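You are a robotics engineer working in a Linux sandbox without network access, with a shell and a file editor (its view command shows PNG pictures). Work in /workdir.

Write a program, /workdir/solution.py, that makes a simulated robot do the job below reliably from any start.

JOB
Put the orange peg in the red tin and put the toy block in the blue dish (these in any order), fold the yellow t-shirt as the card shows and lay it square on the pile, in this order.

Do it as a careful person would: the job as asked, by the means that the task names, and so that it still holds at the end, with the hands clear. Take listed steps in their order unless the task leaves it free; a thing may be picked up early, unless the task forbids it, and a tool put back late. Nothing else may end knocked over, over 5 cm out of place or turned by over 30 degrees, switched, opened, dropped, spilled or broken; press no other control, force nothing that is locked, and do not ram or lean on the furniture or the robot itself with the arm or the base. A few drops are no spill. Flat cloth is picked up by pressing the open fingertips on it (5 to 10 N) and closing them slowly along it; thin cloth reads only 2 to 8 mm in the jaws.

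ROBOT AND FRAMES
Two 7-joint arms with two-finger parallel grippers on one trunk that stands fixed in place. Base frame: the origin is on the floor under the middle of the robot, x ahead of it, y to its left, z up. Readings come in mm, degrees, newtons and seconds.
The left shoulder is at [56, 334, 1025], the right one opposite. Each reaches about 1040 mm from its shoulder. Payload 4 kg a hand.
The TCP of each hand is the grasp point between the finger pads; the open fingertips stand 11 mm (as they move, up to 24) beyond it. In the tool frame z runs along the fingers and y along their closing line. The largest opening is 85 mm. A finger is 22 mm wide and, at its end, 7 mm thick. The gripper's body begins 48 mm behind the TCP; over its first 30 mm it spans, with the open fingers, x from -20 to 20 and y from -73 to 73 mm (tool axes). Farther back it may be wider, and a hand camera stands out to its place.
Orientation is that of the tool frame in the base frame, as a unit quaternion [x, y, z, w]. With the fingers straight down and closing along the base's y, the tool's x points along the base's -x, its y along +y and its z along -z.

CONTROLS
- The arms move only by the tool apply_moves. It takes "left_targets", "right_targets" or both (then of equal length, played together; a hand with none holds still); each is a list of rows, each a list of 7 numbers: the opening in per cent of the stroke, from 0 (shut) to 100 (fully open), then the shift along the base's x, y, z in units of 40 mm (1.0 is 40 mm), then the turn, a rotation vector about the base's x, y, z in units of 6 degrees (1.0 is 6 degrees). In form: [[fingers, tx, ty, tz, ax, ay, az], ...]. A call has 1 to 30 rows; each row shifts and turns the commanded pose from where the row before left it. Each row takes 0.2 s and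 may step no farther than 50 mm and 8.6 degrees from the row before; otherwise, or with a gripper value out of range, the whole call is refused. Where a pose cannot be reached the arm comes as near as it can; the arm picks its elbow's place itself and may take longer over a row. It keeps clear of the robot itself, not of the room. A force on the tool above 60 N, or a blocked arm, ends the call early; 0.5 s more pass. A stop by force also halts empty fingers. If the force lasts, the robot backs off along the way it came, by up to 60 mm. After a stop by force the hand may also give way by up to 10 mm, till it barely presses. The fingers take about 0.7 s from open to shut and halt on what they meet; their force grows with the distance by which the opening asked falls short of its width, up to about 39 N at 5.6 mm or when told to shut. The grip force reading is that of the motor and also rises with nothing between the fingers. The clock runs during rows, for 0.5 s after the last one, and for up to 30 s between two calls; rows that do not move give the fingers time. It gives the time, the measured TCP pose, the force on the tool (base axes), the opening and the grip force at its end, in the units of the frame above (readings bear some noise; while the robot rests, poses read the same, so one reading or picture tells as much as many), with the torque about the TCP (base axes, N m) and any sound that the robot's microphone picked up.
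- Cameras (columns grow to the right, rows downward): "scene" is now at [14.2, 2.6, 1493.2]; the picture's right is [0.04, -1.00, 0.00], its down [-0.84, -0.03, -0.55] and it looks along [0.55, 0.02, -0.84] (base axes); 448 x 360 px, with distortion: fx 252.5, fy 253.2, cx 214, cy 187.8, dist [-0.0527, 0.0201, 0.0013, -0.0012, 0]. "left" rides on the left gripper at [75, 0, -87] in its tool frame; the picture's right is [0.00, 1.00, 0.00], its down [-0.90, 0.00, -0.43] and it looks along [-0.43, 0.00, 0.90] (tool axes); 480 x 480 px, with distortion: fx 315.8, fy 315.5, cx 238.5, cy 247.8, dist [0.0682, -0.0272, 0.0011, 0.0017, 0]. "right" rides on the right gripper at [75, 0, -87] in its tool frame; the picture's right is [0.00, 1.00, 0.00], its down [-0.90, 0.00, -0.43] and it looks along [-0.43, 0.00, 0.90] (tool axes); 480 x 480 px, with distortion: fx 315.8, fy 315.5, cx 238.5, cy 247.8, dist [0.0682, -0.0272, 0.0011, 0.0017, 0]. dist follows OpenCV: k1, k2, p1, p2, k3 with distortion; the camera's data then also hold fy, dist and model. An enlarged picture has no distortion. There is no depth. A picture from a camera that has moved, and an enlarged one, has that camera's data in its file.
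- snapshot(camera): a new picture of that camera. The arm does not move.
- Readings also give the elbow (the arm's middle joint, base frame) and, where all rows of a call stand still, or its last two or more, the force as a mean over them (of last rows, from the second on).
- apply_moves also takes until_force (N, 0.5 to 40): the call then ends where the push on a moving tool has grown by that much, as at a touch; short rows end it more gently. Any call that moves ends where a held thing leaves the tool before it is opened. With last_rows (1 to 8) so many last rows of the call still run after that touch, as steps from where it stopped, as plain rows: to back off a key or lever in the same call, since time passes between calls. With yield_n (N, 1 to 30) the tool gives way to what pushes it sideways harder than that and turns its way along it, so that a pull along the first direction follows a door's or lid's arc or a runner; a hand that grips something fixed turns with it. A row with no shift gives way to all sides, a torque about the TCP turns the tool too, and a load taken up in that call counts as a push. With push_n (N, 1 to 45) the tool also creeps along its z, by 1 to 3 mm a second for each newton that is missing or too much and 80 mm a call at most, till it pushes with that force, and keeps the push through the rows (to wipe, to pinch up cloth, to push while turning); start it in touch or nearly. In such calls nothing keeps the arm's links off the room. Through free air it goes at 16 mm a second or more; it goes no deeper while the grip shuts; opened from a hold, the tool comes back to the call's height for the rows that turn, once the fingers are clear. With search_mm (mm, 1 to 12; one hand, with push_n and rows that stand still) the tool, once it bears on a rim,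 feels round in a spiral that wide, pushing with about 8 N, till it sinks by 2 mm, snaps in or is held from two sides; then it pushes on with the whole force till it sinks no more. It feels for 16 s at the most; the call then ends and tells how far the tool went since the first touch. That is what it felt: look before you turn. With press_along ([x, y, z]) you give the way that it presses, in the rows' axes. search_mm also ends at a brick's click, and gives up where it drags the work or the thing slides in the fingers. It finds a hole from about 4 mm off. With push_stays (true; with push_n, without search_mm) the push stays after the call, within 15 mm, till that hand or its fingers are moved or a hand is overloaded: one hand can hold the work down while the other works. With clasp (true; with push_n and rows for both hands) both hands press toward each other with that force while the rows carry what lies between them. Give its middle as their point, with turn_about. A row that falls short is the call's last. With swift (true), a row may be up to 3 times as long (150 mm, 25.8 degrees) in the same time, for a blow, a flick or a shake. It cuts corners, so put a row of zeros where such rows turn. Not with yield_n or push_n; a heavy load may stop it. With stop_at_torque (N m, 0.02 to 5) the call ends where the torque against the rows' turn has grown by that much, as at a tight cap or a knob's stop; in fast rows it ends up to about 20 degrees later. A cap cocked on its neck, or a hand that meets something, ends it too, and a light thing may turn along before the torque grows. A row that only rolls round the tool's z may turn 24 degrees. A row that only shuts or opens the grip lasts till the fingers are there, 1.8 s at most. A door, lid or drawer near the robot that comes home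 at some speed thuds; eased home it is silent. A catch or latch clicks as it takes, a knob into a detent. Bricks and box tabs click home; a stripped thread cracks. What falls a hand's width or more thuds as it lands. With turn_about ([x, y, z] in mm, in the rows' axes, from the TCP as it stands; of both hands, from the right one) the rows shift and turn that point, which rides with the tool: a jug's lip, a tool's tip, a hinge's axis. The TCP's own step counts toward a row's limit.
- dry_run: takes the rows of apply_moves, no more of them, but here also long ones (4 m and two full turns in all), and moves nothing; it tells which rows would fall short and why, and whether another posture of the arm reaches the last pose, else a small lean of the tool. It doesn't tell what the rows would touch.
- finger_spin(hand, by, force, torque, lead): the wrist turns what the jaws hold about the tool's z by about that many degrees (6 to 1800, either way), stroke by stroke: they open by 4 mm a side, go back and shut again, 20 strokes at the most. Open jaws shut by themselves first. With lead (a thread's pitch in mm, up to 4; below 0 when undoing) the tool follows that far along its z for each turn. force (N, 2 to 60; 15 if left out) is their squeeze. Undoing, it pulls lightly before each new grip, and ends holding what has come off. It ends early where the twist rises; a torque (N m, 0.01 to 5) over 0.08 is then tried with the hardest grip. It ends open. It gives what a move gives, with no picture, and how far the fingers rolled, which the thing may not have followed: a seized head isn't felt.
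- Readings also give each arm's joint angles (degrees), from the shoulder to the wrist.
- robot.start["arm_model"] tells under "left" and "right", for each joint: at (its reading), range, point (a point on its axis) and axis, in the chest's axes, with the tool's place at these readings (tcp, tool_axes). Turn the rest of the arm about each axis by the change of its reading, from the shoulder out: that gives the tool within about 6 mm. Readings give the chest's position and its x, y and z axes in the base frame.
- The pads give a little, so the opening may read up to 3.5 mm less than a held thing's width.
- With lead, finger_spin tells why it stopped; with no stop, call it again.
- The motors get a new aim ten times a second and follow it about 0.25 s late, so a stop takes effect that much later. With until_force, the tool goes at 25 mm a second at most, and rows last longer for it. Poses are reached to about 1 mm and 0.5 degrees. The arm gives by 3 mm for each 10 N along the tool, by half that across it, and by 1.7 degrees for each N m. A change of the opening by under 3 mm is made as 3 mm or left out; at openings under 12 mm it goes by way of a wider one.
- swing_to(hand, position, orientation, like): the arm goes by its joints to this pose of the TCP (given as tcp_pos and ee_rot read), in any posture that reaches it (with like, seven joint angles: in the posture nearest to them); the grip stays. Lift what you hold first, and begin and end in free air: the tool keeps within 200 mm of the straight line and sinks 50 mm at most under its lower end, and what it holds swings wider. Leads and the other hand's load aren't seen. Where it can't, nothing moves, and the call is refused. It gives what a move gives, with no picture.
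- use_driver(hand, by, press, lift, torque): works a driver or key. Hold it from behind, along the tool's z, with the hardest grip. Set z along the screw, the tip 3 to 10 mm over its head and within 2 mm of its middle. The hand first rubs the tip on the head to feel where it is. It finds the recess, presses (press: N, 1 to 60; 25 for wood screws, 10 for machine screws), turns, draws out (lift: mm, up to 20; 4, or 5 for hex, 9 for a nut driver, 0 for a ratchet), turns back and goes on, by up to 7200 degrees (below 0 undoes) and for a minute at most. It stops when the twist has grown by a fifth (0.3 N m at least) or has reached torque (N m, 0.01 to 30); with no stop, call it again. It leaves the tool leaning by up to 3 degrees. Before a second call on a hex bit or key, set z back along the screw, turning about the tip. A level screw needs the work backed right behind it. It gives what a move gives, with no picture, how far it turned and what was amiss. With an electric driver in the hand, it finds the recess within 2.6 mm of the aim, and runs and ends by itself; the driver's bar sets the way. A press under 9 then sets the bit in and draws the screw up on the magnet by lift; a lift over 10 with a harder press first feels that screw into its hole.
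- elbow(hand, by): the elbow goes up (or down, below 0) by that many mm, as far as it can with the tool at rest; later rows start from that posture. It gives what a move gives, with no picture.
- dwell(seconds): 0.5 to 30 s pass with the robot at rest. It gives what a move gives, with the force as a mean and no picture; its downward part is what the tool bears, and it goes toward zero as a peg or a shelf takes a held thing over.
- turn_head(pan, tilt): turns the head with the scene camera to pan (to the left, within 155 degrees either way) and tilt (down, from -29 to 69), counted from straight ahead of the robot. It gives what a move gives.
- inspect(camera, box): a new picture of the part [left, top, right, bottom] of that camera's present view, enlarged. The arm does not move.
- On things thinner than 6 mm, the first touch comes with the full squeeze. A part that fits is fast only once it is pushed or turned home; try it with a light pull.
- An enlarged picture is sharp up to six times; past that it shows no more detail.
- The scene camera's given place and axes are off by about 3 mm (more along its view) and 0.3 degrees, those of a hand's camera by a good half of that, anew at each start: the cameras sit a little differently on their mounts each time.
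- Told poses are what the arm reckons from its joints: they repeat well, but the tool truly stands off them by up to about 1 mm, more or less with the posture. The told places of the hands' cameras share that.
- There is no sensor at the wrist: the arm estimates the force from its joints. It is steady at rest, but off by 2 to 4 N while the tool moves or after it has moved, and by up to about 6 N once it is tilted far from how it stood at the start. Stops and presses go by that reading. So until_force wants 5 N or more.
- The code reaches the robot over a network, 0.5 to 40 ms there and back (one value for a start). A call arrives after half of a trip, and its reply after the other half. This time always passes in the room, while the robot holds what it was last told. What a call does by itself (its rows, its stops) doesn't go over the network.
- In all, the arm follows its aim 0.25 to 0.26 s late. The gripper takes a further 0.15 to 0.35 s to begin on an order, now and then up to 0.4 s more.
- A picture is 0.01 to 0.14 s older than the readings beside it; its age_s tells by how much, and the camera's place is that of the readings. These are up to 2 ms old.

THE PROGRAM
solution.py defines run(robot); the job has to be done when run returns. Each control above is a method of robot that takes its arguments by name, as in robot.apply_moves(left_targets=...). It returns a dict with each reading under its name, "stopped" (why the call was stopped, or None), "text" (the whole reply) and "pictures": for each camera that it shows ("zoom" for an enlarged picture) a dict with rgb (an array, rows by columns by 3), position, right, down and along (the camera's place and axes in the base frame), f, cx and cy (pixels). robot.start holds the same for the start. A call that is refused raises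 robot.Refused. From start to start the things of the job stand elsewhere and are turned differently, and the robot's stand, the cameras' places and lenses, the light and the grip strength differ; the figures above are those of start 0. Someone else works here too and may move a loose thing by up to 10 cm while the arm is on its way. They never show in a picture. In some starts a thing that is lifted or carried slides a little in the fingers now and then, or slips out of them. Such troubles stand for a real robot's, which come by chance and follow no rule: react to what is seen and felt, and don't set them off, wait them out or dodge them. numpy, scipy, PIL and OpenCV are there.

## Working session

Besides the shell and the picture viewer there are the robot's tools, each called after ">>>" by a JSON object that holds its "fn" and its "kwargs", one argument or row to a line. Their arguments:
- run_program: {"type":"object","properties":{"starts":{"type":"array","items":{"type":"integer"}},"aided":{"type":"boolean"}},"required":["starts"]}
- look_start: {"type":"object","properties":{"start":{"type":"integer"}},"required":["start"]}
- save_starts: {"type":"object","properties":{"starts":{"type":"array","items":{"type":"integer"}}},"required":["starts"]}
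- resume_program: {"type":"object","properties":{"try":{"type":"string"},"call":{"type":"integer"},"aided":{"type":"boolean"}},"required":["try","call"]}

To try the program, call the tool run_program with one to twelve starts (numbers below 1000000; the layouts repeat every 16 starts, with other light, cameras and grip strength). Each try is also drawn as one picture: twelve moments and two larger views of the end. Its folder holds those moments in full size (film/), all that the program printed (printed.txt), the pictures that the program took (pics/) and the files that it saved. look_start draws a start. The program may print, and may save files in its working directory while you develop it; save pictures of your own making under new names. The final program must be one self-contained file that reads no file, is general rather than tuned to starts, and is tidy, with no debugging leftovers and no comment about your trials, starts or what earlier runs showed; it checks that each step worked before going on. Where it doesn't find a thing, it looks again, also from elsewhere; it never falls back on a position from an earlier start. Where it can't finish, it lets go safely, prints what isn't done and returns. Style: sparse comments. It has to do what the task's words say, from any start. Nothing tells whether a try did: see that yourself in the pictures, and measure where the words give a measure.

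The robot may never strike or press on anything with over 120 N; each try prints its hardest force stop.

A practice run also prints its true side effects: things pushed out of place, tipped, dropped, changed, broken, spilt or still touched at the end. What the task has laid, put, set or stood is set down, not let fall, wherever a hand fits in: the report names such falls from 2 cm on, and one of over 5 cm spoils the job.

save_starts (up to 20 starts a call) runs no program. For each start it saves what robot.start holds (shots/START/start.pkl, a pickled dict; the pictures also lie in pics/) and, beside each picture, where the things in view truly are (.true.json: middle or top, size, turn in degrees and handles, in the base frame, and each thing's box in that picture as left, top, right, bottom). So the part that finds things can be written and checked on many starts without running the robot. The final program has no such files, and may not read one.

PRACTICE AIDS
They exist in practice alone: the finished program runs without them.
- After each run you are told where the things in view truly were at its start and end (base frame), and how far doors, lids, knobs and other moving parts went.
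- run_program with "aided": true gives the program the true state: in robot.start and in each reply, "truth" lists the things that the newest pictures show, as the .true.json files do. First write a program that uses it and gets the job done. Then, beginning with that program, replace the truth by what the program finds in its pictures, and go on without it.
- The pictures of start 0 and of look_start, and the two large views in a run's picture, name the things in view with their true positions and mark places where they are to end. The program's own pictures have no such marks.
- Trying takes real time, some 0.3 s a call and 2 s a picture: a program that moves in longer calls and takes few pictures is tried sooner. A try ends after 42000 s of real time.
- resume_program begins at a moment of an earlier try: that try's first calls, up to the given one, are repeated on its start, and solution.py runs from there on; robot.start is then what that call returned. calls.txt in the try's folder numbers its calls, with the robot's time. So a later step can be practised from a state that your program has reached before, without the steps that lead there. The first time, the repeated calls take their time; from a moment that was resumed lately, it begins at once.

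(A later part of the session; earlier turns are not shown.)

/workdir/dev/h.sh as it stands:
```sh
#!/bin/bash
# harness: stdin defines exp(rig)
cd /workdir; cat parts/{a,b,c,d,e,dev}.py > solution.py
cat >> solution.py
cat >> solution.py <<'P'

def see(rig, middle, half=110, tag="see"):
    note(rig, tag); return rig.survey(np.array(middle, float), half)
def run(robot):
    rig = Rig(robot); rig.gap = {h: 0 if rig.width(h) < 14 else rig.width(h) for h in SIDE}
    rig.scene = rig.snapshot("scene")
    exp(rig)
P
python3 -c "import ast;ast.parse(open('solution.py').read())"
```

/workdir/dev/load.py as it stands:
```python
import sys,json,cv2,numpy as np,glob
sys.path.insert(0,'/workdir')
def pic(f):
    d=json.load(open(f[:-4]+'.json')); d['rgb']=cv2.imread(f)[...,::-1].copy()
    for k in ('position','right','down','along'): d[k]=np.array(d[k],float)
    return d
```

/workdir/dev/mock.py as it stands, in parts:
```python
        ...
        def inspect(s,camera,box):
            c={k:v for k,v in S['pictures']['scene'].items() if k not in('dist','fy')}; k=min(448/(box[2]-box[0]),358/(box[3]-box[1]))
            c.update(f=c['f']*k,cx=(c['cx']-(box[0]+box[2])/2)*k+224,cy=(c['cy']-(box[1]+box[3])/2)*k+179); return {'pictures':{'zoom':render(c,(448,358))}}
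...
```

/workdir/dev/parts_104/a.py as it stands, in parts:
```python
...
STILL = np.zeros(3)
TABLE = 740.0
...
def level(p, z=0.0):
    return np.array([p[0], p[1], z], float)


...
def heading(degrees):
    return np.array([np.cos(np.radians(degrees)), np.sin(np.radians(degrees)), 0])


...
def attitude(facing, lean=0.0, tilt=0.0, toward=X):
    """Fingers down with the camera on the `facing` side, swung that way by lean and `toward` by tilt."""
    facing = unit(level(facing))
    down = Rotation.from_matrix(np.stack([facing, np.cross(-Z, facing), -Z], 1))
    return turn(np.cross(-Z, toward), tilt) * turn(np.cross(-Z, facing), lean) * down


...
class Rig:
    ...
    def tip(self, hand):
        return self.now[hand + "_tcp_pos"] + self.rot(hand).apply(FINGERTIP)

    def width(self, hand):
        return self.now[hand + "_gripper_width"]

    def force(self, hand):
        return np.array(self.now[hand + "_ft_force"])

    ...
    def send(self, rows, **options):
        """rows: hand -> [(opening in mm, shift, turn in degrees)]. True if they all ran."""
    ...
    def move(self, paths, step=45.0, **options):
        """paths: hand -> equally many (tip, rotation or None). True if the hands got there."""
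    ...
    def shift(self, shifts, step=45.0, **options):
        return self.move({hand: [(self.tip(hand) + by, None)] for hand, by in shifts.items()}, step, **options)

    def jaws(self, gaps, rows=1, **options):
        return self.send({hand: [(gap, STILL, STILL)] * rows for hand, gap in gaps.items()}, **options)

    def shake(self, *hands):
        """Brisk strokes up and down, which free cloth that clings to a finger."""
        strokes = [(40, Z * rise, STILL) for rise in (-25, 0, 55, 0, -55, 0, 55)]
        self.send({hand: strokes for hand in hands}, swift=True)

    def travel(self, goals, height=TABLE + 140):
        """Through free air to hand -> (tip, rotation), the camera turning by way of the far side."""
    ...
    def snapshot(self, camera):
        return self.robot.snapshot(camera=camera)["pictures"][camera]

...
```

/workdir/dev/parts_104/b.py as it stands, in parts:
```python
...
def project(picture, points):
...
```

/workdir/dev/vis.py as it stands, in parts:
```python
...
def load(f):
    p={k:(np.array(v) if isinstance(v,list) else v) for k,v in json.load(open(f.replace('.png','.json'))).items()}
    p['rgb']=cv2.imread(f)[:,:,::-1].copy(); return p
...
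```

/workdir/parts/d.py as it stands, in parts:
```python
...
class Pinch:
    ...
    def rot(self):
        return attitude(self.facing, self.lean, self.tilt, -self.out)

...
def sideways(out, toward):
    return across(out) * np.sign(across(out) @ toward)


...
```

```bash
cd /workdir && cat parts/b.py parts/e.py; python3 dev/pk.py 3 480 runs/104_start180:155,159,171
```

```text
# Seeing

# Log ratios (red/green, green/blue) against the white of the table.
COLOURS = {"table": [(0, 0)], "shirt": [(0.24, 0.81), (0.28, 1.1)], "red": [(0.93, 0.11), (1.3, 0.2)],
           "orange": [(0.58, 0.55), (0.75, 0.85)], "green": [(-0.32, 0.2)], "blue": [(-0.42, -0.32), (-0.8, -0.43)],
           "wood": [(0.1, 0.3)], "letter": [(-0.3, 0.55)]}


def project(picture, points):
    d = points - np.asarray(picture["position"])
    depth = np.maximum(d @ picture["along"], 1)
    x, y = d @ picture["right"] / depth, d @ picture["down"] / depth
    if "dist" in picture:
        k1, k2, p1, p2, k3 = picture["dist"]
        r = x * x + y * y
        s = 1 + np.minimum(r, 2.5) * (k1 + np.minimum(r, 2.5) * (k2 + np.minimum(r, 2.5) * k3))
        x, y = x * s + 2 * p1 * x * y + p2 * (r + 2 * x * x), y * s + p1 * (r + 2 * y * y) + 2 * p2 * x * y
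    return np.stack([picture["f"] * x + picture["cx"], picture.get("fy", picture["f"]) * y + picture["cy"]], -1)


def chroma(rgb):
    log = np.log(rgb.astype(np.float32) + 3)
    return log[..., :2] - log[..., 1:]


def white_of(picture):
    """The chroma of the bright, pale parts of a picture."""
    rgb = cv2.blur(picture["rgb"], (5, 5)).reshape(-1, 3)
    tint, light = chroma(rgb), rgb.mean(1)
    pale = (np.linalg.norm(tint - (0.03, 0.07), axis=1) < 0.2) & (light > 60) & (rgb.max(1) < 250)
    if pale.mean() < 0.02:
        return np.array([0.03, 0.07])
    return np.median(tint[pale & (light >= np.median(light[pale]))], axis=0)


class Plan:
    """A picture as seen from straight above at height z, a millimetre to the cell, sorted by colour."""

    def __init__(self, picture, middle, half, z=CLOTH):
        self.corner, self.z = np.round(middle[:2]) - half, z
        cells = np.moveaxis(np.indices((2 * half + 1,) * 2), 0, -1)
        pixels = project(picture, self.place(cells)).astype(np.float32)
        self.seen = ((pixels >= 1) & (pixels <= np.array(picture["rgb"].shape[1::-1]) - 2)).all(-1)
        self.rgb = cv2.remap(cv2.GaussianBlur(picture["rgb"], (0, 0), 0.8), pixels, None, cv2.INTER_LINEAR)
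        self.tint = chroma(self.rgb) - white_of(picture)
        far = [np.min([np.linalg.norm(self.tint - c, axis=-1) for c in shades], 0) for shades in COLOURS.values()]
        self.dark = self.rgb.max(-1) < 45
        self.label = np.where(self.seen & ~self.dark, np.argmin(far, 0), -1)

    def place(self, cells):
        return np.concatenate([cells + self.corner, np.full(cells.shape[:-1] + (1,), self.z)], -1)

    def points(self, mask):
        return self.place(np.argwhere(mask))

    def sample(self, grid, points):
        return ndimage.map_coordinates(grid.astype(np.float32), np.moveaxis(points[..., :2] - self.corner, -1, 0),
                                       order=1)

    def mask(self, *names):
        return np.isin(self.label, [list(COLOURS).index(name) for name in names])

    def shirt(self):
        """The yellow shirt with its print."""
        found = blobs(self.mask("shirt"), 2)
        if not found:
            return np.zeros_like(self.seen)
        rim = morph(found[0], cv2.MORPH_DILATE, 4) & (self.tint[..., 1] > 0.33) & (self.label >= 0)
        return ndimage.binary_fill_holes(morph(found[0] | rim, cv2.MORPH_CLOSE, 4))


def morph(mask, operation, radius):
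    disc = cv2.getStructuringElement(cv2.MORPH_ELLIPSE, (2 * radius + 1,) * 2)
    return cv2.morphologyEx(mask.astype(np.uint8), operation, disc) > 0


def blobs(mask, radius):
    """The parts of a mask that are thicker than a disc, the largest first."""
    labels, count = ndimage.label(morph(mask, cv2.MORPH_OPEN, radius))
    areas = np.bincount(labels.ravel(), minlength=count + 1)[1:]
    return [labels == i + 1 for i in np.argsort(-areas)[:12] if areas[i] > 150]


@dataclass
class Box:
    middle: np.ndarray
    axis: np.ndarray
    length: float
    width: float

    def corners(self):
        return np.array([self.middle + i * self.length / 2 * self.axis + j * self.width / 2 * across(self.axis)
                         for i, j in ((1, 1), (1, -1), (-1, -1), (-1, 1))])

    def distance(self, points):
        d = np.abs((points - self.middle) @ np.stack([self.axis, across(self.axis)], 1))
        return np.linalg.norm(np.maximum(d - (self.length / 2, self.width / 2), 0), axis=-1)

    def along(self, direction):
        """The same box, with the side nearest to a direction as its axis."""
        quarters = int(round((bearing(direction) - bearing(self.axis)) / 90))
        sizes = (self.width, self.length) if quarters % 2 else (self.length, self.width)
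        return Box(self.middle, heading(bearing(self.axis) + 90 * quarters), *sizes)


def box_round(points):
    middle, (a, b), angle = cv2.minAreaRect(points[:, :2].astype(np.float32))
    return Box(level(middle, points[0, 2]), heading(angle if a >= b else angle + 90), max(a, b), min(a, b))


@dataclass
class Kind:
    """What a thing looks like: its colours, its height and the limits of its outline."""
    name: str
    colours: tuple
    height: float
    lengths: tuple
    widths: tuple


PEG = Kind("orange peg", ("orange",), 17, (55, 115), (12, 55))
BLOCK = Kind("toy block", ("wood", "letter"), 32, (24, 75), (22, 60))
TIN = Kind("red tin", ("red",), 40, (95, 200), (90, 180))
DISH = Kind("blue dish", ("blue",), 20, (75, 150), (65, 130))


def find(kind, picture, middle, half, floor=TABLE):
    """The outline of a thing in a picture, or None."""
    plan = Plan(picture, middle, half, floor + kind.height / 2)
    mask = plan.mask(*kind.colours)
    for other in {"green", "shirt", "red"} - set(kind.colours):
        mask &= ~morph(morph(plan.mask(other), cv2.MORPH_OPEN, 10), cv2.MORPH_DILATE, 3)
    mask = morph(morph(mask, cv2.MORPH_OPEN, 1), cv2.MORPH_CLOSE, 8 if kind is PEG else 3)
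    shirt, found = plan.shirt(), []
    for blob in blobs(mask, 8 if kind is BLOCK else 2):
        box = box_round(plan.points(blob))
        filled = ndimage.binary_fill_holes(blob).sum() / (box.length * box.width)
        fits = kind.lengths[0] < box.length < kind.lengths[1] and kind.widths[0] < box.width < kind.widths[1]
        ring = morph(blob, cv2.MORPH_DILATE, 14) & ~morph(blob, cv2.MORPH_DILATE, 5)
        distinct = (kind is not BLOCK or plan.mask("letter", "green")[blob].mean() > 0.02
                    or plan.mask("table", "blue")[ring].mean() > 0.7 and plan.tint[blob, 0].mean() > 0.15)
        if fits and distinct and filled > 0.5 and shirt[blob].mean() < 0.5 and box.middle[0] > NEAREST:
            found.append(box)
    return min(found, key=lambda box: np.linalg.norm(level(box.middle - middle)), default=None)


def rim_error(vessel, picture, box, facing):
    """How far a vessel's far and side rims are from its outline; the hand hides the near one."""
    plan, box = Plan(picture, box.middle, 130, TABLE + vessel.height), box.along(facing)
    found = blobs(morph(plan.mask(*vessel.colours), cv2.MORPH_CLOSE, 3), 1)
    if not found:
        return np.inf
    own = (plan.points(found[0]) - box.middle) @ np.stack([box.axis, across(box.axis)], 1)
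    return np.abs([own[:, 0].max() - box.length / 2, own[:, 1].max() - box.width / 2,
                   own[:, 1].min() + box.width / 2]).max()


def find_pile(picture, middle, half, z):
    """The top of the pile, if it lies at height z."""
    plan = Plan(picture, middle, half, z)
    for blob in blobs(morph(plan.mask("green"), cv2.MORPH_CLOSE, 3), 8):
        box = box_round(plan.points(blob)).along(X)
        if min(box.length, box.width) > 120:
            return box
    return None


def table_edge(picture, inside):
    """How far ahead the table begins, given a point near its front."""
    plan = Plan(picture, inside, 250, TABLE)
    light = np.log(plan.rgb.astype(np.float32) + 10)
    change = np.abs(ndimage.gaussian_filter1d(light, 1.5, axis=0, order=1)).sum(-1)
    profile = np.percentile(change, 30, axis=1)[150:245]
    peaks = np.flatnonzero((profile == ndimage.maximum_filter1d(profile, 7)) & (profile > 0.3 * profile.max()))
    return plan.corner[0] + 150 + peaks[-1]


# Half of a t-shirt's outline: from the hem along the shirt, and out from its middle.
HEM_CORNER, ARMPIT, CUFF_LOW, CUFF_TOP, SHOULDER, COLLAR, NECK = OUTLINE = np.array(
    [(0, 151), (236, 151), (225, 186), (306, 230), (364, 123), (399, 50), (385, 25)], float)


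@dataclass
class Shirt:
    hem: np.ndarray
    axis: np.ndarray
    scale: np.ndarray
    match: float = 0.0
    face_up: bool = False
    flipped_sleeves: tuple = ()

    def at(self, point, side=1):
        """A point of the outline; side is 1 on the robot's left."""
        u, v = np.asarray(point) * self.scale
        return self.hem + u * self.axis + v * self.out(side)

    def out(self, side):
        return across(self.axis) * np.sign(self.axis[0]) * side

    def collar_fallen(self):
        return self.scale[0] < 0.925 and self.match < 0.935

    def outline(self):
        return np.array([self.at(p) for p in OUTLINE] + [self.at(p, -1) for p in OUTLINE[::-1]])


def fit_shirt(plan):
    """The pose of the spread shirt, or None."""
    mask = plan.shirt()
    if mask.sum() < 40000:
        return None
    cloth = plan.points(mask)
    centre = cloth.mean(0)

    def placed(p):
        axis = heading(p[2])
        return Shirt(centre + [p[0], p[1], 0] - 200 * axis, axis, 1 + np.array(p[3:]) / 200)

    def misfit(p):
        drawn = np.zeros(mask.shape, np.uint8)
        cv2.fillPoly(drawn, [np.int32((placed(p).outline()[:, :2] - plan.corner)[:, ::-1] * 16)], 1, shift=4)
        return np.count_nonzero(drawn ^ mask) / np.count_nonzero(mask)

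    guess = np.array(min(([0, 0, a, 0, 0] for a in range(0, 360, 10)), key=misfit), float)
    best = optimize.minimize(misfit, guess, method="Nelder-Mead", options={
        "initial_simplex": guess + np.r_[np.zeros((1, 5)), 6 * np.eye(5)], "xatol": 0.2, "fatol": 1e-3})
    shirt = placed(best.x)
    flipped = tuple(hand for hand, side in SIDE.items()
                    if np.linalg.norm(cloth - shirt.at(CUFF_TOP, side), axis=1).min() > 27)
    return replace(shirt, match=1 - best.fun, face_up=(plan.mask("red") & mask).sum() > 800, flipped_sleeves=flipped)


def edge_offset(plan, mask, point, out, reach=36, half=10):
    """How far beyond point, along out, the cloth ends; None if its edge isn't in sight."""
    steps = np.arange(-reach, reach + 1.0)
    grid = point + steps[:, None, None] * out + np.arange(-half, half + 1.0)[:, None] * across(out)
    cloth = plan.sample(mask, grid) > 0.5
    clear = plan.sample(plan.seen & ~plan.dark, grid) > 0.5
    ends = [np.flatnonzero(line)[-1] for line in cloth.T if line.any()]
    ends = [steps[i] + 0.5 for i in ends if i < len(steps) - 4 and clear[i + 4].mean() > 0.5]
    return float(np.median(ends)) if len(ends) > half else None



def fold_shirt(rig):
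    pile = measure_pile(rig)
    align_scene(rig, pile)
    tin = search_for(rig, TIN, 1)
    shirt = spread_shirt(rig, np.array([630, 40, TABLE]))
    edge = table_edge(rig.survey(shirt.hem, 250), shirt.hem)
    lane = max(pile.corners()[:, 1].max() + CUFF_TOP[1] + 28, min(0, tin.corners()[:, 1].min() - CUFF_TOP[1] - 15))
    note(rig, f"edge {edge} lane {lane}")
    middle = np.array([edge + 190, lane, TABLE])
    for _ in range(3):
        if shirt.face_up:
            turn_face_down(rig, shirt, lane, edge)
            shirt = spread_shirt(rig, middle)
    if shirt.face_up:
        raise Trouble("the t-shirt could not be turned face down")
    for hand in 2 * list(SIDE):
        if hand in shirt.flipped_sleeves:
            note(rig, "SLEEVE AGAIN")
            brush_sleeve(rig, shirt, hand)
            shirt = spread_shirt(rig, middle)
    if shirt.collar_fallen():
        note(rig, "BRUSH AGAIN")
        brush_collar(rig, shirt)
        shirt = spread_shirt(rig, middle)
    if shirt.collar_fallen():
        raise Trouble("the collar could not be laid flat")

    for step in (fold_side, straighten_side):
        for hand in SIDE:
            step(rig, shirt, hand, pile.width / 2 - FOLD_BULGE)

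    box, cloth = outline_from_above(rig, shirt.at((200, 0)), TABLE + 6)
    note(rig, f"strip {box}")
    for _ in range(3):
        if box.length > 260:
            fold_hem(rig, box, cloth, edge)
            box, cloth = outline_from_above(rig, middle - 60 * X, TABLE + 8)
            note(rig, f"bundle {box}")
    if not 180 < box.length <= 260:
        raise Trouble("the hem could not be brought up to the collar")

    pile = measure_pile(rig)
    note(rig, f"pile {pile}")
    for tilt in (15, 20, 24):
        if turn_on_to_pile(rig, box, cloth, pile, edge, tilt):
            finish_on_pile(rig, pile)
            return
        box, cloth = outline_from_above(rig, box.middle, TABLE + 8)
    raise Trouble("the folded t-shirt could not be lifted")


# The job

def set_everything_down(rig):
    """Lower whatever the hands hold until it rests, and open them."""
    full = [hand for hand in SIDE if rig.holds(hand)]
    if full:
        rig.shift({hand: X * max(0, NEAREST + 80 - rig.tip(hand)[0]) for hand in full})
        rig.move({hand: [(level(rig.tip(hand), TABLE + 8), None)] for hand in full}, 10, until_force=8)
        rig.jaws({hand: min(rig.width(hand) + 20, 85) for hand in full}, 3)
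        rig.shift({hand: Z * 80 for hand in full})
        rig.shake(*full)


def get_ready(rig):
    rig.now = rig.robot.turn_head(pan=0, tilt=50)
    rig.scene = rig.snapshot("scene")
    for hand in SIDE:
        rig.unwind(hand)


def attempt(rig, name, step, *arguments):
    """Do a step; if it fails, say so and let go."""
    try:
        step(rig, *arguments)
    except (Trouble, rig.robot.Refused) as trouble:
        note(rig, f"TROUBLE {name}: {trouble}")
        print(f"Not done: {name} ({trouble}).")
        with suppress(Trouble, rig.robot.Refused):
            set_everything_down(rig)


def run(robot):
    rig = Rig(robot)
    setup(robot)
    attempt(rig, "bringing the arms to rest", get_ready)
    attempt(rig, "putting the peg in the tin", stow, PEG, TIN, 1)
    attempt(rig, "putting the block in the dish", stow, BLOCK, DISH, -1)
    attempt(rig, "folding the t-shirt on to the pile", fold_shirt)
    attempt(rig, "taking the hands clear", Rig.park)Traceback (most recent call last):
  File "/workdir/dev/pk.py", line 7, in <module>
    f=glob.glob(f'/workdir/runs/{r}/pics/{int(n):03d}_*.png')[0]; im=cv2.imread(f)
      ~~~~~~~~~~~~~~~~~~~~~~~~~~~~~~~~~~~~~~~~~~~~~~~~~~~~~~~^^^
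IndexError: list index out of range
```

```bash
cd /workdir && dev/h.sh <<'E'
def exp(rig):
    m = rig.tip("right")
    print(np.round(m), rig.width("right"), rig.force("right"))
    see(rig, [m[0]-60, m[1], 740], 230)
    see(rig, m, 90)
    rig.snapshot("right")
    # look from the other hand
    rig.travel({"left": (np.array([m[0]-120, m[1]+200, TABLE+110]), attitude(heading(-60), 35))})
    rig.snapshot("left")
    for k in range(3):
        rig.shift({"right": Z*30})
        print(np.round(rig.tip("right")), rig.width("right"), rig.force("right"))
        rig.snapshot("left"); rig.snapshot("right")
E
```

```text
(no output)
```

>>> {"fn": "resume_program", "kwargs": {
  "try": "104_start180",
  "call": 140
}}

```text
start 180: the program ran to its end; ended at 212 s after 15 calls; force stops 0; side effects: none; picture: runs/105_start180/film.png
truly, at the start (base frame, mm): orange peg middle [518.0, 287.0, 748.0], turned 12.0 degrees; red tin top [655.0, 385.0, 744.0], turned -90.0 degrees; toy block middle [693.0, -256.0, 756.0], turned 173.0 degrees; blue dish top [695.0, -370.0, 744.0], turned -90.0 degrees; yellow t-shirt middle [616.0, 59.0, 742.0], its own corners (two of the hem, then the upper outer ends) [[406.0, 203.0, 742.0], [416.0, -98.0, 742.0], [725.0, -167.0, 743.0], [709.0, 293.0, 743.0]], the middle of its top edge [796.0, 65.0, 742.0], 100% lying open; folded green t-shirt middle [531.0, -330.0, 791.0], turned -90.0 degrees; folded cream t-shirt middle [532.0, -325.0, 770.0], turned -89.0 degrees; folded blue t-shirt middle [527.0, -331.0, 750.0], turned -91.0 degrees; red tin middle [655.0, 385.0, 760.0], turned -90.0 degrees; blue dish middle [695.0, -370.0, 750.0], turned -90.0 degrees
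truly, at the end (base frame, mm): orange peg middle [657.0, 386.0, 752.0], turned 7.0 degrees; red tin top [655.0, 385.0, 744.0], turned -90.0 degrees; toy block middle [697.0, -373.0, 760.0], turned 86.0 degrees; blue dish top [695.0, -370.0, 744.0], turned -90.0 degrees; yellow t-shirt middle [562.0, 33.0, 751.0], its own corners (two of the hem, then the upper outer ends) [[749.0, 37.0, 750.0], [722.0, 12.0, 748.0], [516.0, 25.0, 781.0], [471.0, -25.0, 752.0]], the middle of its top edge [392.0, 9.0, 742.0], 41% lying open; red tin middle [655.0, 385.0, 760.0], turned -90.0 degrees; folded green t-shirt middle [531.0, -330.0, 791.0], turned -90.0 degrees; folded cream t-shirt middle [532.0, -325.0, 770.0], turned -89.0 degrees; folded blue t-shirt middle [527.0, -331.0, 750.0], turned -91.0 degrees
[489.  46. 836.] 39.9 [-0.4  1.   1.4]
[489.  46. 866.] 39.9 [ 0.3  1.4 -0.1]
[490.  46. 896.] 39.9 [-0.3  1.4  0.4]
[489.  46. 927.] 39.9 [0.7 1.8 0.2]
```

```bash
cd /workdir && cp dev/final_104.py solution.py; ls runs/105_start180/pics | grep png | tail -14; cat dev/pk.py
```

```text
170_scene.png
171_zoom.png
172_zoom.png
173_right.png
175_left.png
177_left.png
178_right.png
180_left.png
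181_right.png
183_left.png
184_right.png
import sys,glob,cv2,numpy as np
# usage: pk.py cols size RUNDIR:n,n,n ...
cols,S=int(sys.argv[1]),int(sys.argv[2]); ims=[]
for a in sys.argv[3:]:
    r,ns=a.split(':')
    for n in ns.split(','):
        f=glob.glob(f'/workdir/runs/{r}/pics/{int(n):03d}_*.png')[0]; im=cv2.imread(f)
        im=cv2.convertScaleAbs(im,alpha=min(2,225/max(1,np.percentile(im[...,2],97))))
        k=S/max(im.shape[:2]); im=cv2.resize(im,None,fx=k,fy=k,interpolation=cv2.INTER_AREA)
        im=cv2.copyMakeBorder(im,0,S-im.shape[0],0,S-im.shape[1],0); cv2.putText(im,r.split('start')[-1]+':'+n,(4,14),0,0.5,(255,0,255),2); ims.append(im)
while len(ims)%cols: ims.append(ims[0]*0)
cv2.imwrite('/tmp/a.png',np.vstack([np.hstack(ims[i:i+cols]) for i in range(0,len(ims),cols)]))
```

```bash
cd /workdir && python3 dev/pk.py 4 420 105_start180:171,172,173,175,177,178,183,184
```

```text
(no output)
```

View /tmp/a.png

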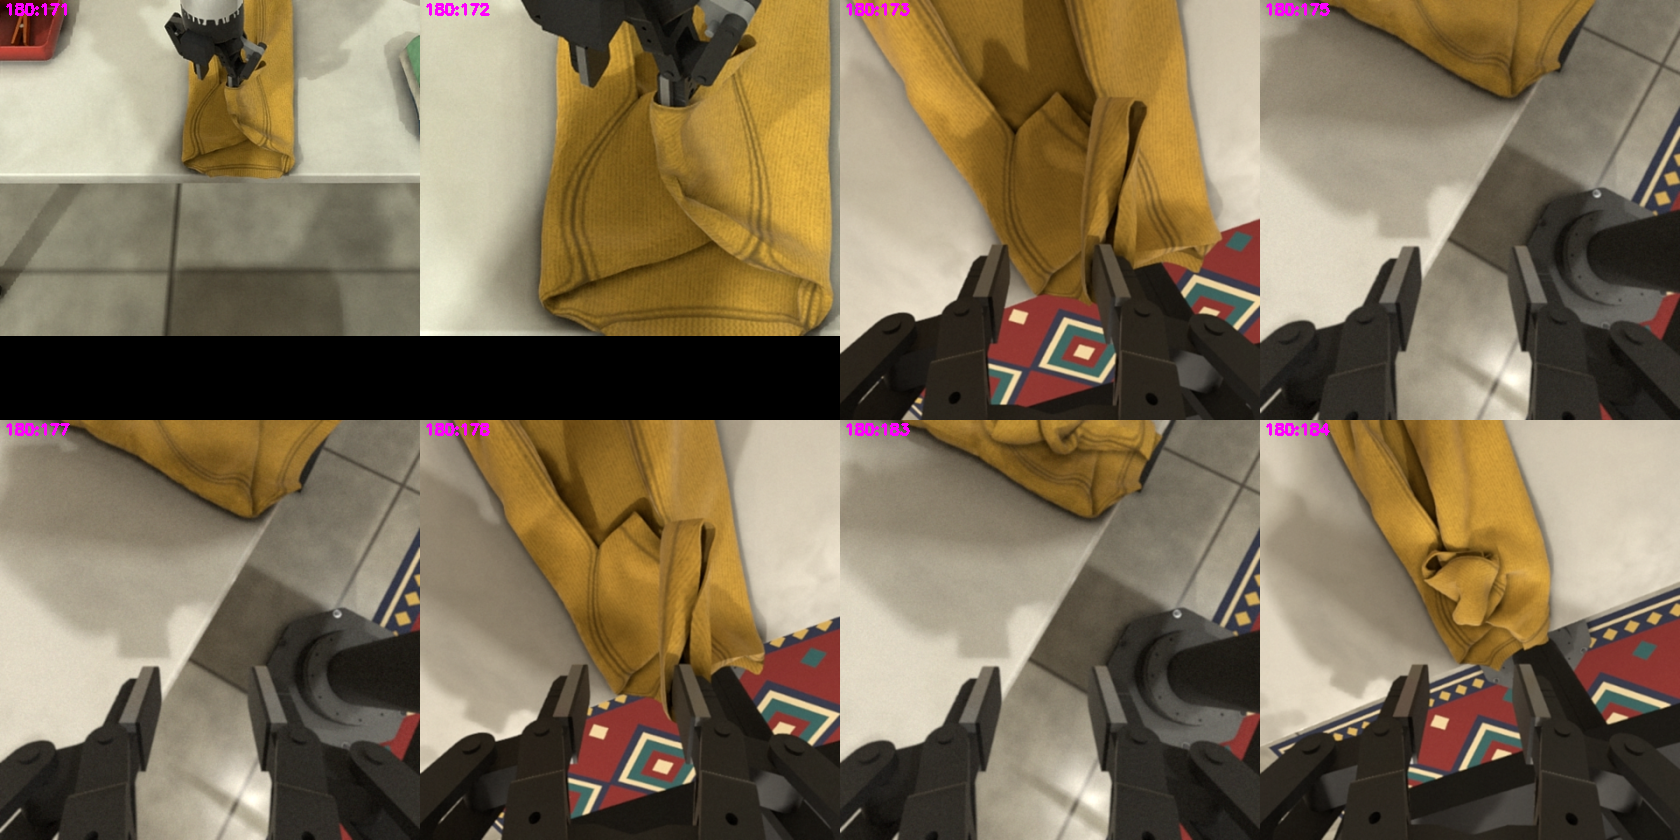

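```bash
cd /workdir && dev/h.sh <<'E'
def exp(rig):
    def look():
        m = rig.tip("right")
        print(np.round(m), rig.width("right"), rig.force("right"))
        px = project(rig.scene, m)
        rig.robot.inspect(camera="scene", box=[int(px[0]-28), int(px[1]-28), int(px[0]+28), int(px[1]+28)])
        rig.snapshot("right")
    look()
    way = sideways(level(rig.rot("right").apply(X)), Y)
    print(way)
    rig.jaws({"right": rig.width("right") + 22})
    look()
    t = rig.tip("right")
    rig.move({"right": [(t + way*10, None), (t + way*18 + Z*50, None)]}, 18)
    look()
    rig.shake("right")
    look()
    rig.shake("right")
    look()
    rig.shake("right")
    look()
E
```

```text
(no output)
```

>>> {"fn": "resume_program", "kwargs": {
  "try": "104_start180",
  "call": 137
}}

```text
start 180: the program ran to its end; ended at 210 s after 18 calls; force stops 0; side effects: none; picture: runs/106_start180/film.png
truly, at the start (base frame, mm): orange peg middle [518.0, 287.0, 748.0], turned 12.0 degrees; red tin top [655.0, 385.0, 744.0], turned -90.0 degrees; toy block middle [693.0, -256.0, 756.0], turned 173.0 degrees; blue dish top [695.0, -370.0, 744.0], turned -90.0 degrees; yellow t-shirt middle [616.0, 59.0, 742.0], its own corners (two of the hem, then the upper outer ends) [[406.0, 203.0, 742.0], [416.0, -98.0, 742.0], [725.0, -167.0, 743.0], [709.0, 293.0, 743.0]], the middle of its top edge [796.0, 65.0, 742.0], 100% lying open; folded green t-shirt middle [531.0, -330.0, 791.0], turned -90.0 degrees; folded cream t-shirt middle [532.0, -325.0, 770.0], turned -89.0 degrees; folded blue t-shirt middle [527.0, -331.0, 750.0], turned -91.0 degrees; red tin middle [655.0, 385.0, 760.0], turned -90.0 degrees; blue dish middle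 [695.0, -370.0, 750.0], turned -90.0 degrees
truly, at the end (base frame, mm): orange peg middle [657.0, 386.0, 752.0], turned 7.0 degrees; red tin top [655.0, 385.0, 744.0], turned -90.0 degrees; toy block middle [697.0, -373.0, 760.0], turned 86.0 degrees; blue dish top [695.0, -370.0, 744.0], turned -90.0 degrees; yellow t-shirt middle [562.0, 27.0, 750.0], its own corners (two of the hem, then the upper outer ends) [[749.0, 37.0, 750.0], [738.0, 1.0, 755.0], [464.0, 11.0, 764.0], [471.0, -26.0, 749.0]], the middle of its top edge [391.0, 10.0, 742.0], 45% lying open; red tin middle [655.0, 385.0, 760.0], turned -90.0 degrees; folded green t-shirt middle [531.0, -330.0, 791.0], turned -90.0 degrees; folded cream t-shirt middle [532.0, -325.0, 770.0], turned -89.0 degrees; folded blue t-shirt middle [527.0, -331.0, 750.0], turned -91.0 degrees
[482.  29. 756.] 2.1 [0.8 0.8 1.6]
[ 0.41  0.91 -0.  ]
[482.  29. 756.] 24.1 [0.7 0.8 1.5]
[490.  46. 806.] 24.1 [ 0.   1.8 -0.5]
[490.  46. 836.] 39.9 [-0.1  0.7  1.1]
[490.  46. 866.] 39.9 [-0.3  1.7  0.7]
[489.  46. 896.] 39.9 [-1.2  0.2  1.9]
```

```bash
cd /workdir && cp dev/final_104.py solution.py; r=$(ls runs | tail -1); n=$(ls runs/$r/pics | grep png | tail -12 | cut -c1-3 | paste -sd,); python3 dev/pk.py 4 400 $r:$n
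```

```text
(no output)
```

View /tmp/a.png

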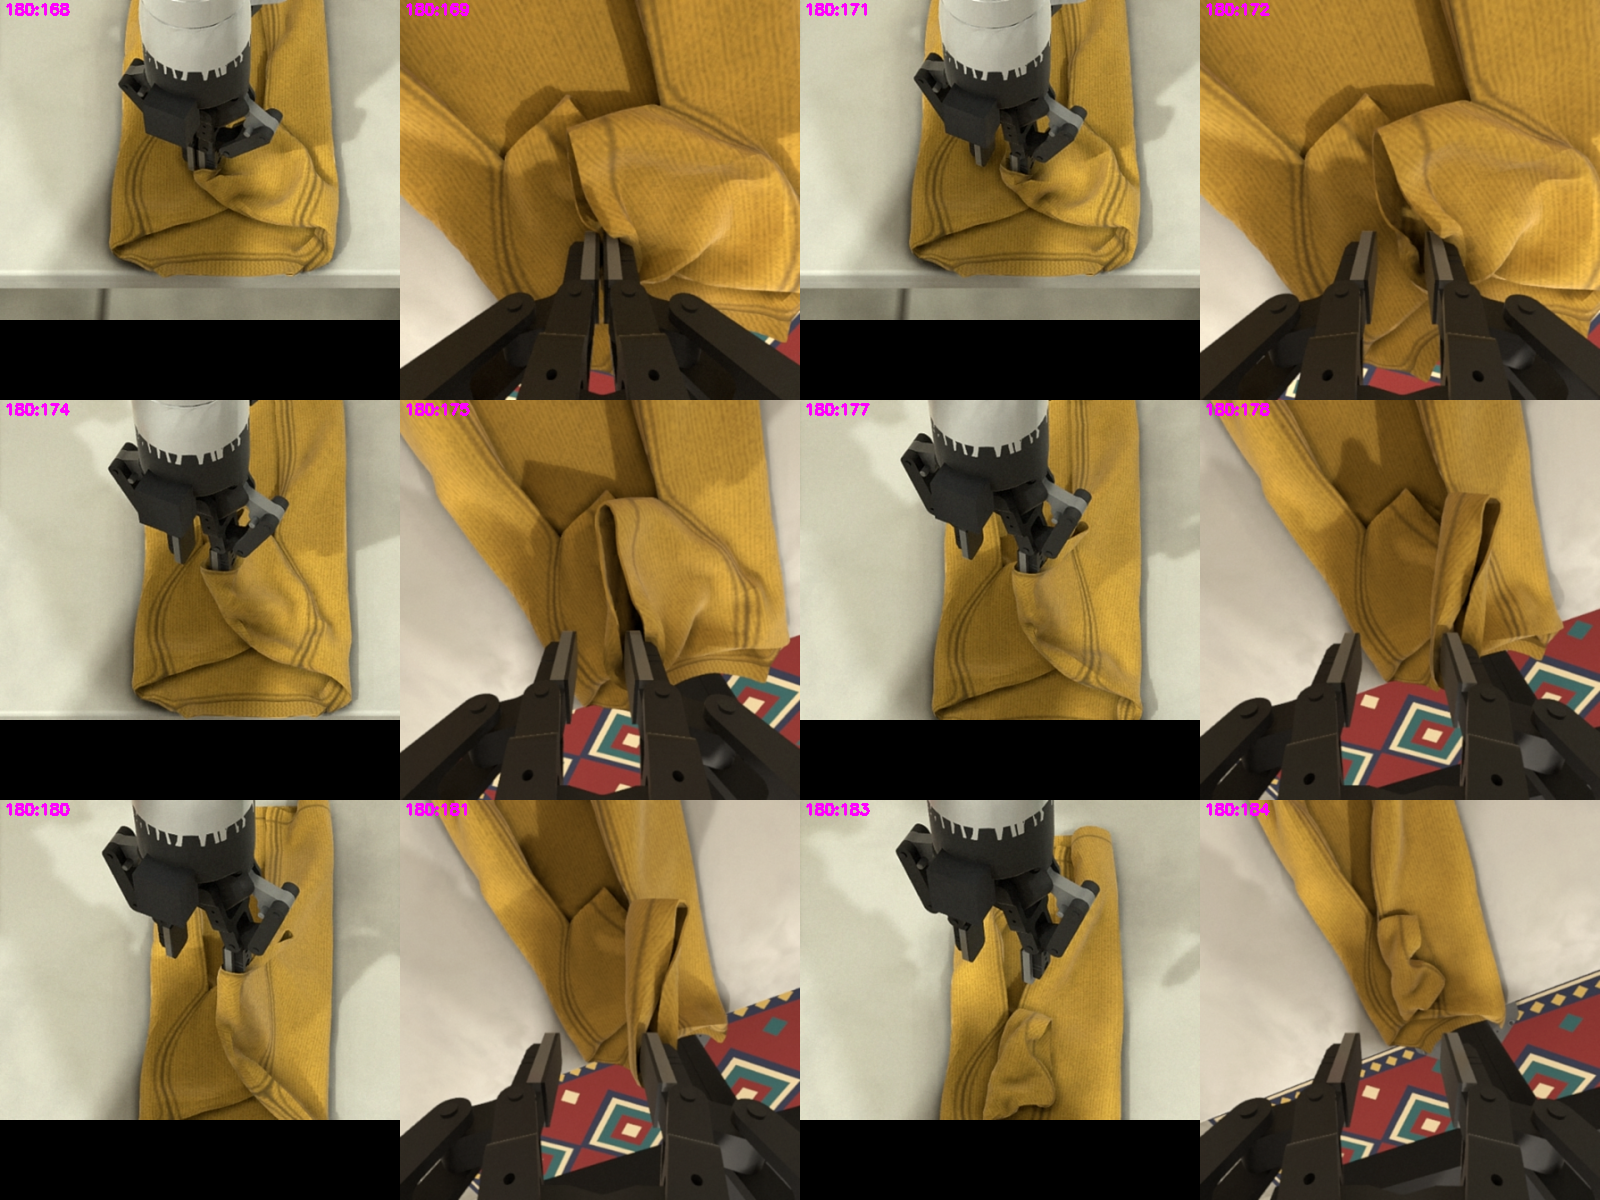

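```bash
cd /workdir && dev/h.sh <<'E'
def exp(rig):
    H = "right"
    def look():
        m = rig.tip(H)
        print(np.round(m), rig.width(H))
        px = project(rig.scene, m)
        rig.robot.inspect(camera="scene", box=[int(px[0]-28), int(px[1]-20), int(px[0]+28), int(px[1]+36)])
    facing = level(rig.rot(H).apply(X)); way = sideways(facing, Y)
    rig.jaws({H: 85}); rig.jaws({H: 24}); look()
    rig.send({H: [(40, STILL, Z*a) for a in (25, 0, -25, -25, 0, 25, 25, 0, -25)]}, swift=True); look()
    rig.send({H: [(40, facing*a, STILL) for a in (35, 0, -70, 0, 70, 0, -35)]}, swift=True); look()
    rig.send({H: [(40, Z*a, STILL) for a in (-30, 0, 90, -90, 90, -90, 60)]}, swift=True); look()
    rig.send({H: [(40, Z*a, STILL) for a in (-60, 0, 90, 0, -90, 0, 90, 0, -90, 0, 60)]}, swift=True); look()
    rig.send({H: [(40, Z*a, STILL) for a in (-60, 0, 120, 0, -120, 0, 120)]}, swift=True); look()
E
```

```text
(no output)
```

>>> {"fn": "resume_program", "kwargs": {
  "try": "104_start180",
  "call": 139
}}

```text
start 180: the program ran to its end; ended at 219 s after 14 calls; force stops 0; side effects: none; picture: runs/107_start180/film.png
truly, at the start (base frame, mm): orange peg middle [518.0, 287.0, 748.0], turned 12.0 degrees; red tin top [655.0, 385.0, 744.0], turned -90.0 degrees; toy block middle [693.0, -256.0, 756.0], turned 173.0 degrees; blue dish top [695.0, -370.0, 744.0], turned -90.0 degrees; yellow t-shirt middle [616.0, 59.0, 742.0], its own corners (two of the hem, then the upper outer ends) [[406.0, 203.0, 742.0], [416.0, -98.0, 742.0], [725.0, -167.0, 743.0], [709.0, 293.0, 743.0]], the middle of its top edge [796.0, 65.0, 742.0], 100% lying open; folded green t-shirt middle [531.0, -330.0, 791.0], turned -90.0 degrees;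 folded cream t-shirt middle [532.0, -325.0, 770.0], turned -89.0 degrees; folded blue t-shirt middle [527.0, -331.0, 750.0], turned -91.0 degrees; red tin middle [655.0, 385.0, 760.0], turned -90.0 degrees; blue dish middle [695.0, -370.0, 750.0], turned -90.0 degrees
truly, at the end (base frame, mm): orange peg middle [657.0, 386.0, 752.0], turned 7.0 degrees; red tin top [655.0, 385.0, 744.0], turned -90.0 degrees; toy block middle [697.0, -373.0, 760.0], turned 86.0 degrees; blue dish top [695.0, -370.0, 744.0], turned -90.0 degrees; yellow t-shirt middle [564.0, 14.0, 748.0], its own corners (two of the hem, then the upper outer ends) [[749.0, 37.0, 750.0], [753.0, -22.0, 758.0], [482.0, 64.0, 766.0], [474.0, -24.0, 752.0]], the middle of its top edge [392.0, 8.0, 742.0], 54% lying open; red tin middle [655.0, 385.0, 760.0], turned -90.0 degrees; folded green t-shirt middle [531.0, -330.0, 791.0], turned -90.0 degrees; folded cream t-shirt middle [532.0, -325.0, 770.0], turned -89.0 degrees; folded blue t-shirt middle [527.0, -331.0, 750.0], turned -91.0 degrees
[490.  46. 806.] 24.1
[490.  46. 806.] 39.9
[489.  46. 806.] 39.9
[489.  45. 834.] 39.9
[489.  46. 836.] 39.9
[490.  46. 896.] 39.9
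```

```bash
cd /workdir && cp dev/final_104.py solution.py; r=$(ls runs | tail -1); n=$(ls runs/$r/pics | grep png | tail -6 | cut -c1-3 | paste -sd,); python3 dev/pk.py 6 270 $r:$n
```

```text
(no output)
```

View /tmp/a.png

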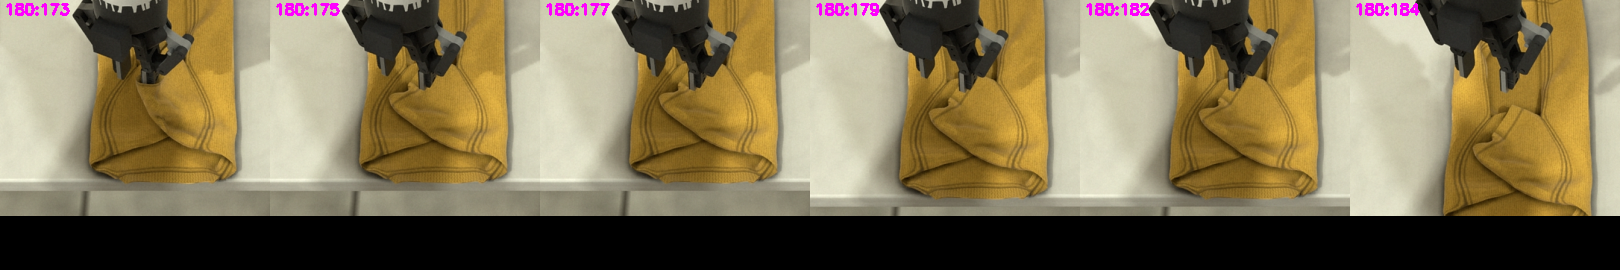

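```bash
cd /workdir && cat dev/story.py | head -30; python3 dev/story.py 104 209 && cp /tmp/a.png /tmp/c.png; dev/h.sh <<'E'
def exp(rig):
    H = "right"
    print([(j["at"], j["range"]) for j in rig.robot.start.get("arm_model", {}).get("right", {}).get("joints", [])] if isinstance(rig.robot.start.get("arm_model", {}).get("right"), dict) else None)
    def look():
        m = rig.tip(H)
        print(np.round(m), rig.width(H), rig.now["t"], rig.now["right_joint angles"])
        px = project(rig.scene, m)
        rig.robot.inspect(camera="scene", box=[int(px[0]-28), int(px[1]-20), int(px[0]+28), int(px[1]+36)])
    look()
    rig.send({H: [(40, STILL, rig.rot(H).apply(Z)*a) for a in (25, 0, -25, -25, 0, 25, 25, 0, -25)]}, swift=True); look()
    rig.shake(H); look()
E
```

```text
import sys,re; sys.path[:0]=['/workdir/dev','/workdir']
from load import *
from solution import *
# usage: story.py RUN starts...: every picture of the shirt on the table, as plans
rows=[]
for s in sys.argv[2:]:
    r=f'/workdir/runs/{sys.argv[1]}_start{s}'; row=[]
    for f in sorted(glob.glob(r+'/pics/*.png')):
        p=pic(f)
        if int(f.split('/')[-1][:3])<90 or not ('zoom' in f or ('right' in f and p['position'][2]>1020)): continue
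        plan=Plan(p,np.array([600,20,0.]),260); m=plan.shirt()
        if m.sum()<22000: continue
        c=plan.points(m).mean(0); im=Plan(p,np.array([590,c[1],0]),215).rgb[::-1,::-1,::-1][:,45:-45].copy()
        im=cv2.resize(cv2.convertScaleAbs(im,alpha=min(2,225/max(1,np.percentile(im[...,2],97)))),(173,219),interpolation=cv2.INTER_AREA)
        cv2.putText(im,s+' '+f.split('/')[-1][:5],(4,14),0,.45,(255,0,255),1); row.append(im)
    while len(row)%9: row.append(row[0]*0)
    rows+=[np.hstack(row[i:i+9]) for i in range(0,len(row),9)]
cv2.imwrite('/tmp/a.png',np.vstack(rows))
```

>>> {"fn": "resume_program", "kwargs": {
  "try": "104_start180",
  "call": 139
}}

```text
start 180: the program ran to its end; ended at 209 s after 6 calls; force stops 0; side effects: none; picture: runs/108_start180/film.png
truly, at the start (base frame, mm): orange peg middle [518.0, 287.0, 748.0], turned 12.0 degrees; red tin top [655.0, 385.0, 744.0], turned -90.0 degrees; toy block middle [693.0, -256.0, 756.0], turned 173.0 degrees; blue dish top [695.0, -370.0, 744.0], turned -90.0 degrees; yellow t-shirt middle [616.0, 59.0, 742.0], its own corners (two of the hem, then the upper outer ends) [[406.0, 203.0, 742.0], [416.0, -98.0, 742.0], [725.0, -167.0, 743.0], [709.0, 293.0, 743.0]], the middle of its top edge [796.0, 65.0, 742.0], 100% lying open; folded green t-shirt middle [531.0, -330.0, 791.0], turned -90.0 degrees; folded cream t-shirt middle [532.0, -325.0, 770.0], turned -89.0 degrees; folded blue t-shirt middle [527.0, -331.0, 750.0], turned -91.0 degrees; red tin middle [655.0, 385.0, 760.0], turned -90.0 degrees; blue dish middle [695.0, -370.0, 750.0], turned -90.0 degrees
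truly, at the end (base frame, mm): orange peg middle [657.0, 386.0, 752.0], turned 7.0 degrees; red tin top [655.0, 385.0, 744.0], turned -90.0 degrees; toy block middle [697.0, -373.0, 760.0], turned 86.0 degrees; blue dish top [695.0, -370.0, 744.0], turned -90.0 degrees; yellow t-shirt middle [564.0, 15.0, 748.0], its own corners (two of the hem, then the upper outer ends) [[749.0, 37.0, 750.0], [755.0, -21.0, 756.0], [477.0, 68.0, 764.0], [475.0, -24.0, 752.0]], the middle of its top edge [392.0, 8.0, 742.0], 52% lying open; red tin middle [655.0, 385.0, 760.0], turned -90.0 degrees; folded cream t-shirt middle [532.0, -325.0, 770.0], turned -89.0 degrees; folded green t-shirt middle [531.0, -330.0, 791.0], turned -90.0 degrees; folded blue t-shirt middle [527.0, -331.0, 750.0], turned -91.0 degrees
[]
[489.  46. 806.] 24.1 204.1 [48.6, 47.4, 13.8, 76.2, -11.7, 58.0, -57.3]
[489.  46. 806.] 39.9 207.1 [48.6, 47.5, 14.2, 76.2, -12.4, 58.1, -56.7]
[489.  46. 836.] 39.9 209.0 [48.6, 45.3, 14.3, 74.6, -11.5, 61.8, -57.3]
```

```bash
cd /workdir && cp dev/final_104.py solution.py; r=$(ls runs | tail -1); n=$(ls runs/$r/pics | grep png | tail -3 | cut -c1-3 | paste -sd,); python3 dev/pk.py 3 270 $r:$n; python3 -c "
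import pickle,glob
s=pickle.load(open(sorted(glob.glob('shots/*/start.pkl'))[0],'rb')); m=s['arm_model']['right']; print(str(m)[:900])"
```

```text
{'at': [-41.0, 24.83, -5.71, 84.17, 2.52, 71.17, -145.08], 'range': [[-175.0, 175.0], [-126.0, 126.0], [-175.0, 175.0], [2.0, 145.0], [-175.0, 175.0], [-117.0, 117.0], [-175.0, 175.0]], 'point': [[60.0, -330.0, -128.4], [56.5, -334.1, 0.0], [119.0, -396.8, 190.9], [189.4, -449.6, 382.1], [354.7, -557.5, 315.0], [436.9, -614.9, 280.7], [436.9, -614.6, 113.2]], 'axis': [[0.0, 0.0, 1.0], [0.656, 0.7547, 0.0], [-0.3169, 0.2755, -0.9076], [0.5846, 0.8103, 0.0418], [-0.7752, 0.5426, 0.3235], [0.5735, 0.8192, 0.0002], [0.0005, -0.0006, 1.0]], 'slides': [False, False, False, False, False, False, False], 'tcp': [436.8, -614.5, -28.8], 'tool_axes': [[-1.0, 0.0012, 0.0005], [0.0012, 1.0, 0.0006], [-0.0005, 0.0006, -1.0]]}
```

View /tmp/a.png

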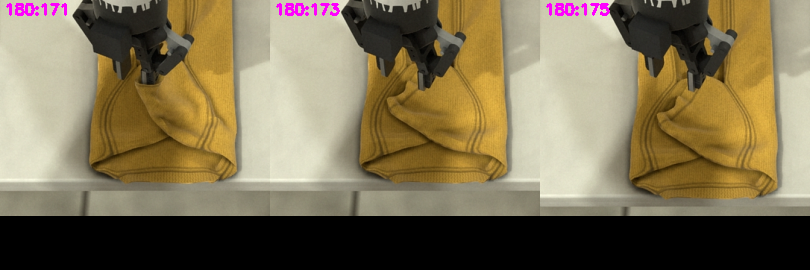

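View /tmp/c.png

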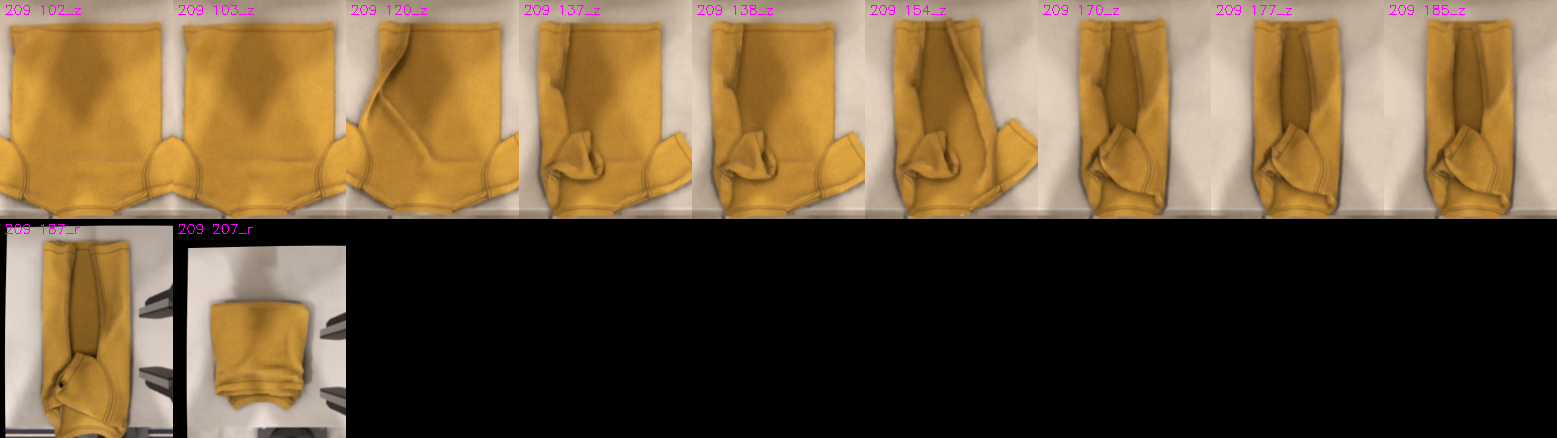

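```bash
cd /workdir && sed -n 118,129p runs/104_start209/calls.txt; dev/h.sh <<'E'
def exp(rig):
    H = "left"
    def look():
        m = rig.tip(H)
        print(np.round(m), rig.width(H), rig.now["t"], rig.now["left_joint angles"])
        px = project(rig.scene, m)
        rig.robot.inspect(camera="scene", box=[int(px[0]-28), int(px[1]-20), int(px[0]+28), int(px[1]+36)])
    look()
    rig.send({H: [(40, STILL, rig.rot(H).apply(Z)*a) for a in (25, 0, -25, -25, 0, 25, 25, 0, -25)]}, swift=True); look()
    rig.shake(H); look()
E
```

```text
118 167.5 s snapshot
119 168.7 s apply_moves
120 170.0 s apply_moves
121 172.0 s apply_moves
122 172.7 s apply_moves
123 175.0 s apply_moves
124 176.2 s apply_moves
125 177.7 s apply_moves
126 179.6 s apply_moves
127 183.8 s apply_moves
128 183.8 s inspect
129 187.0 s apply_moves
```

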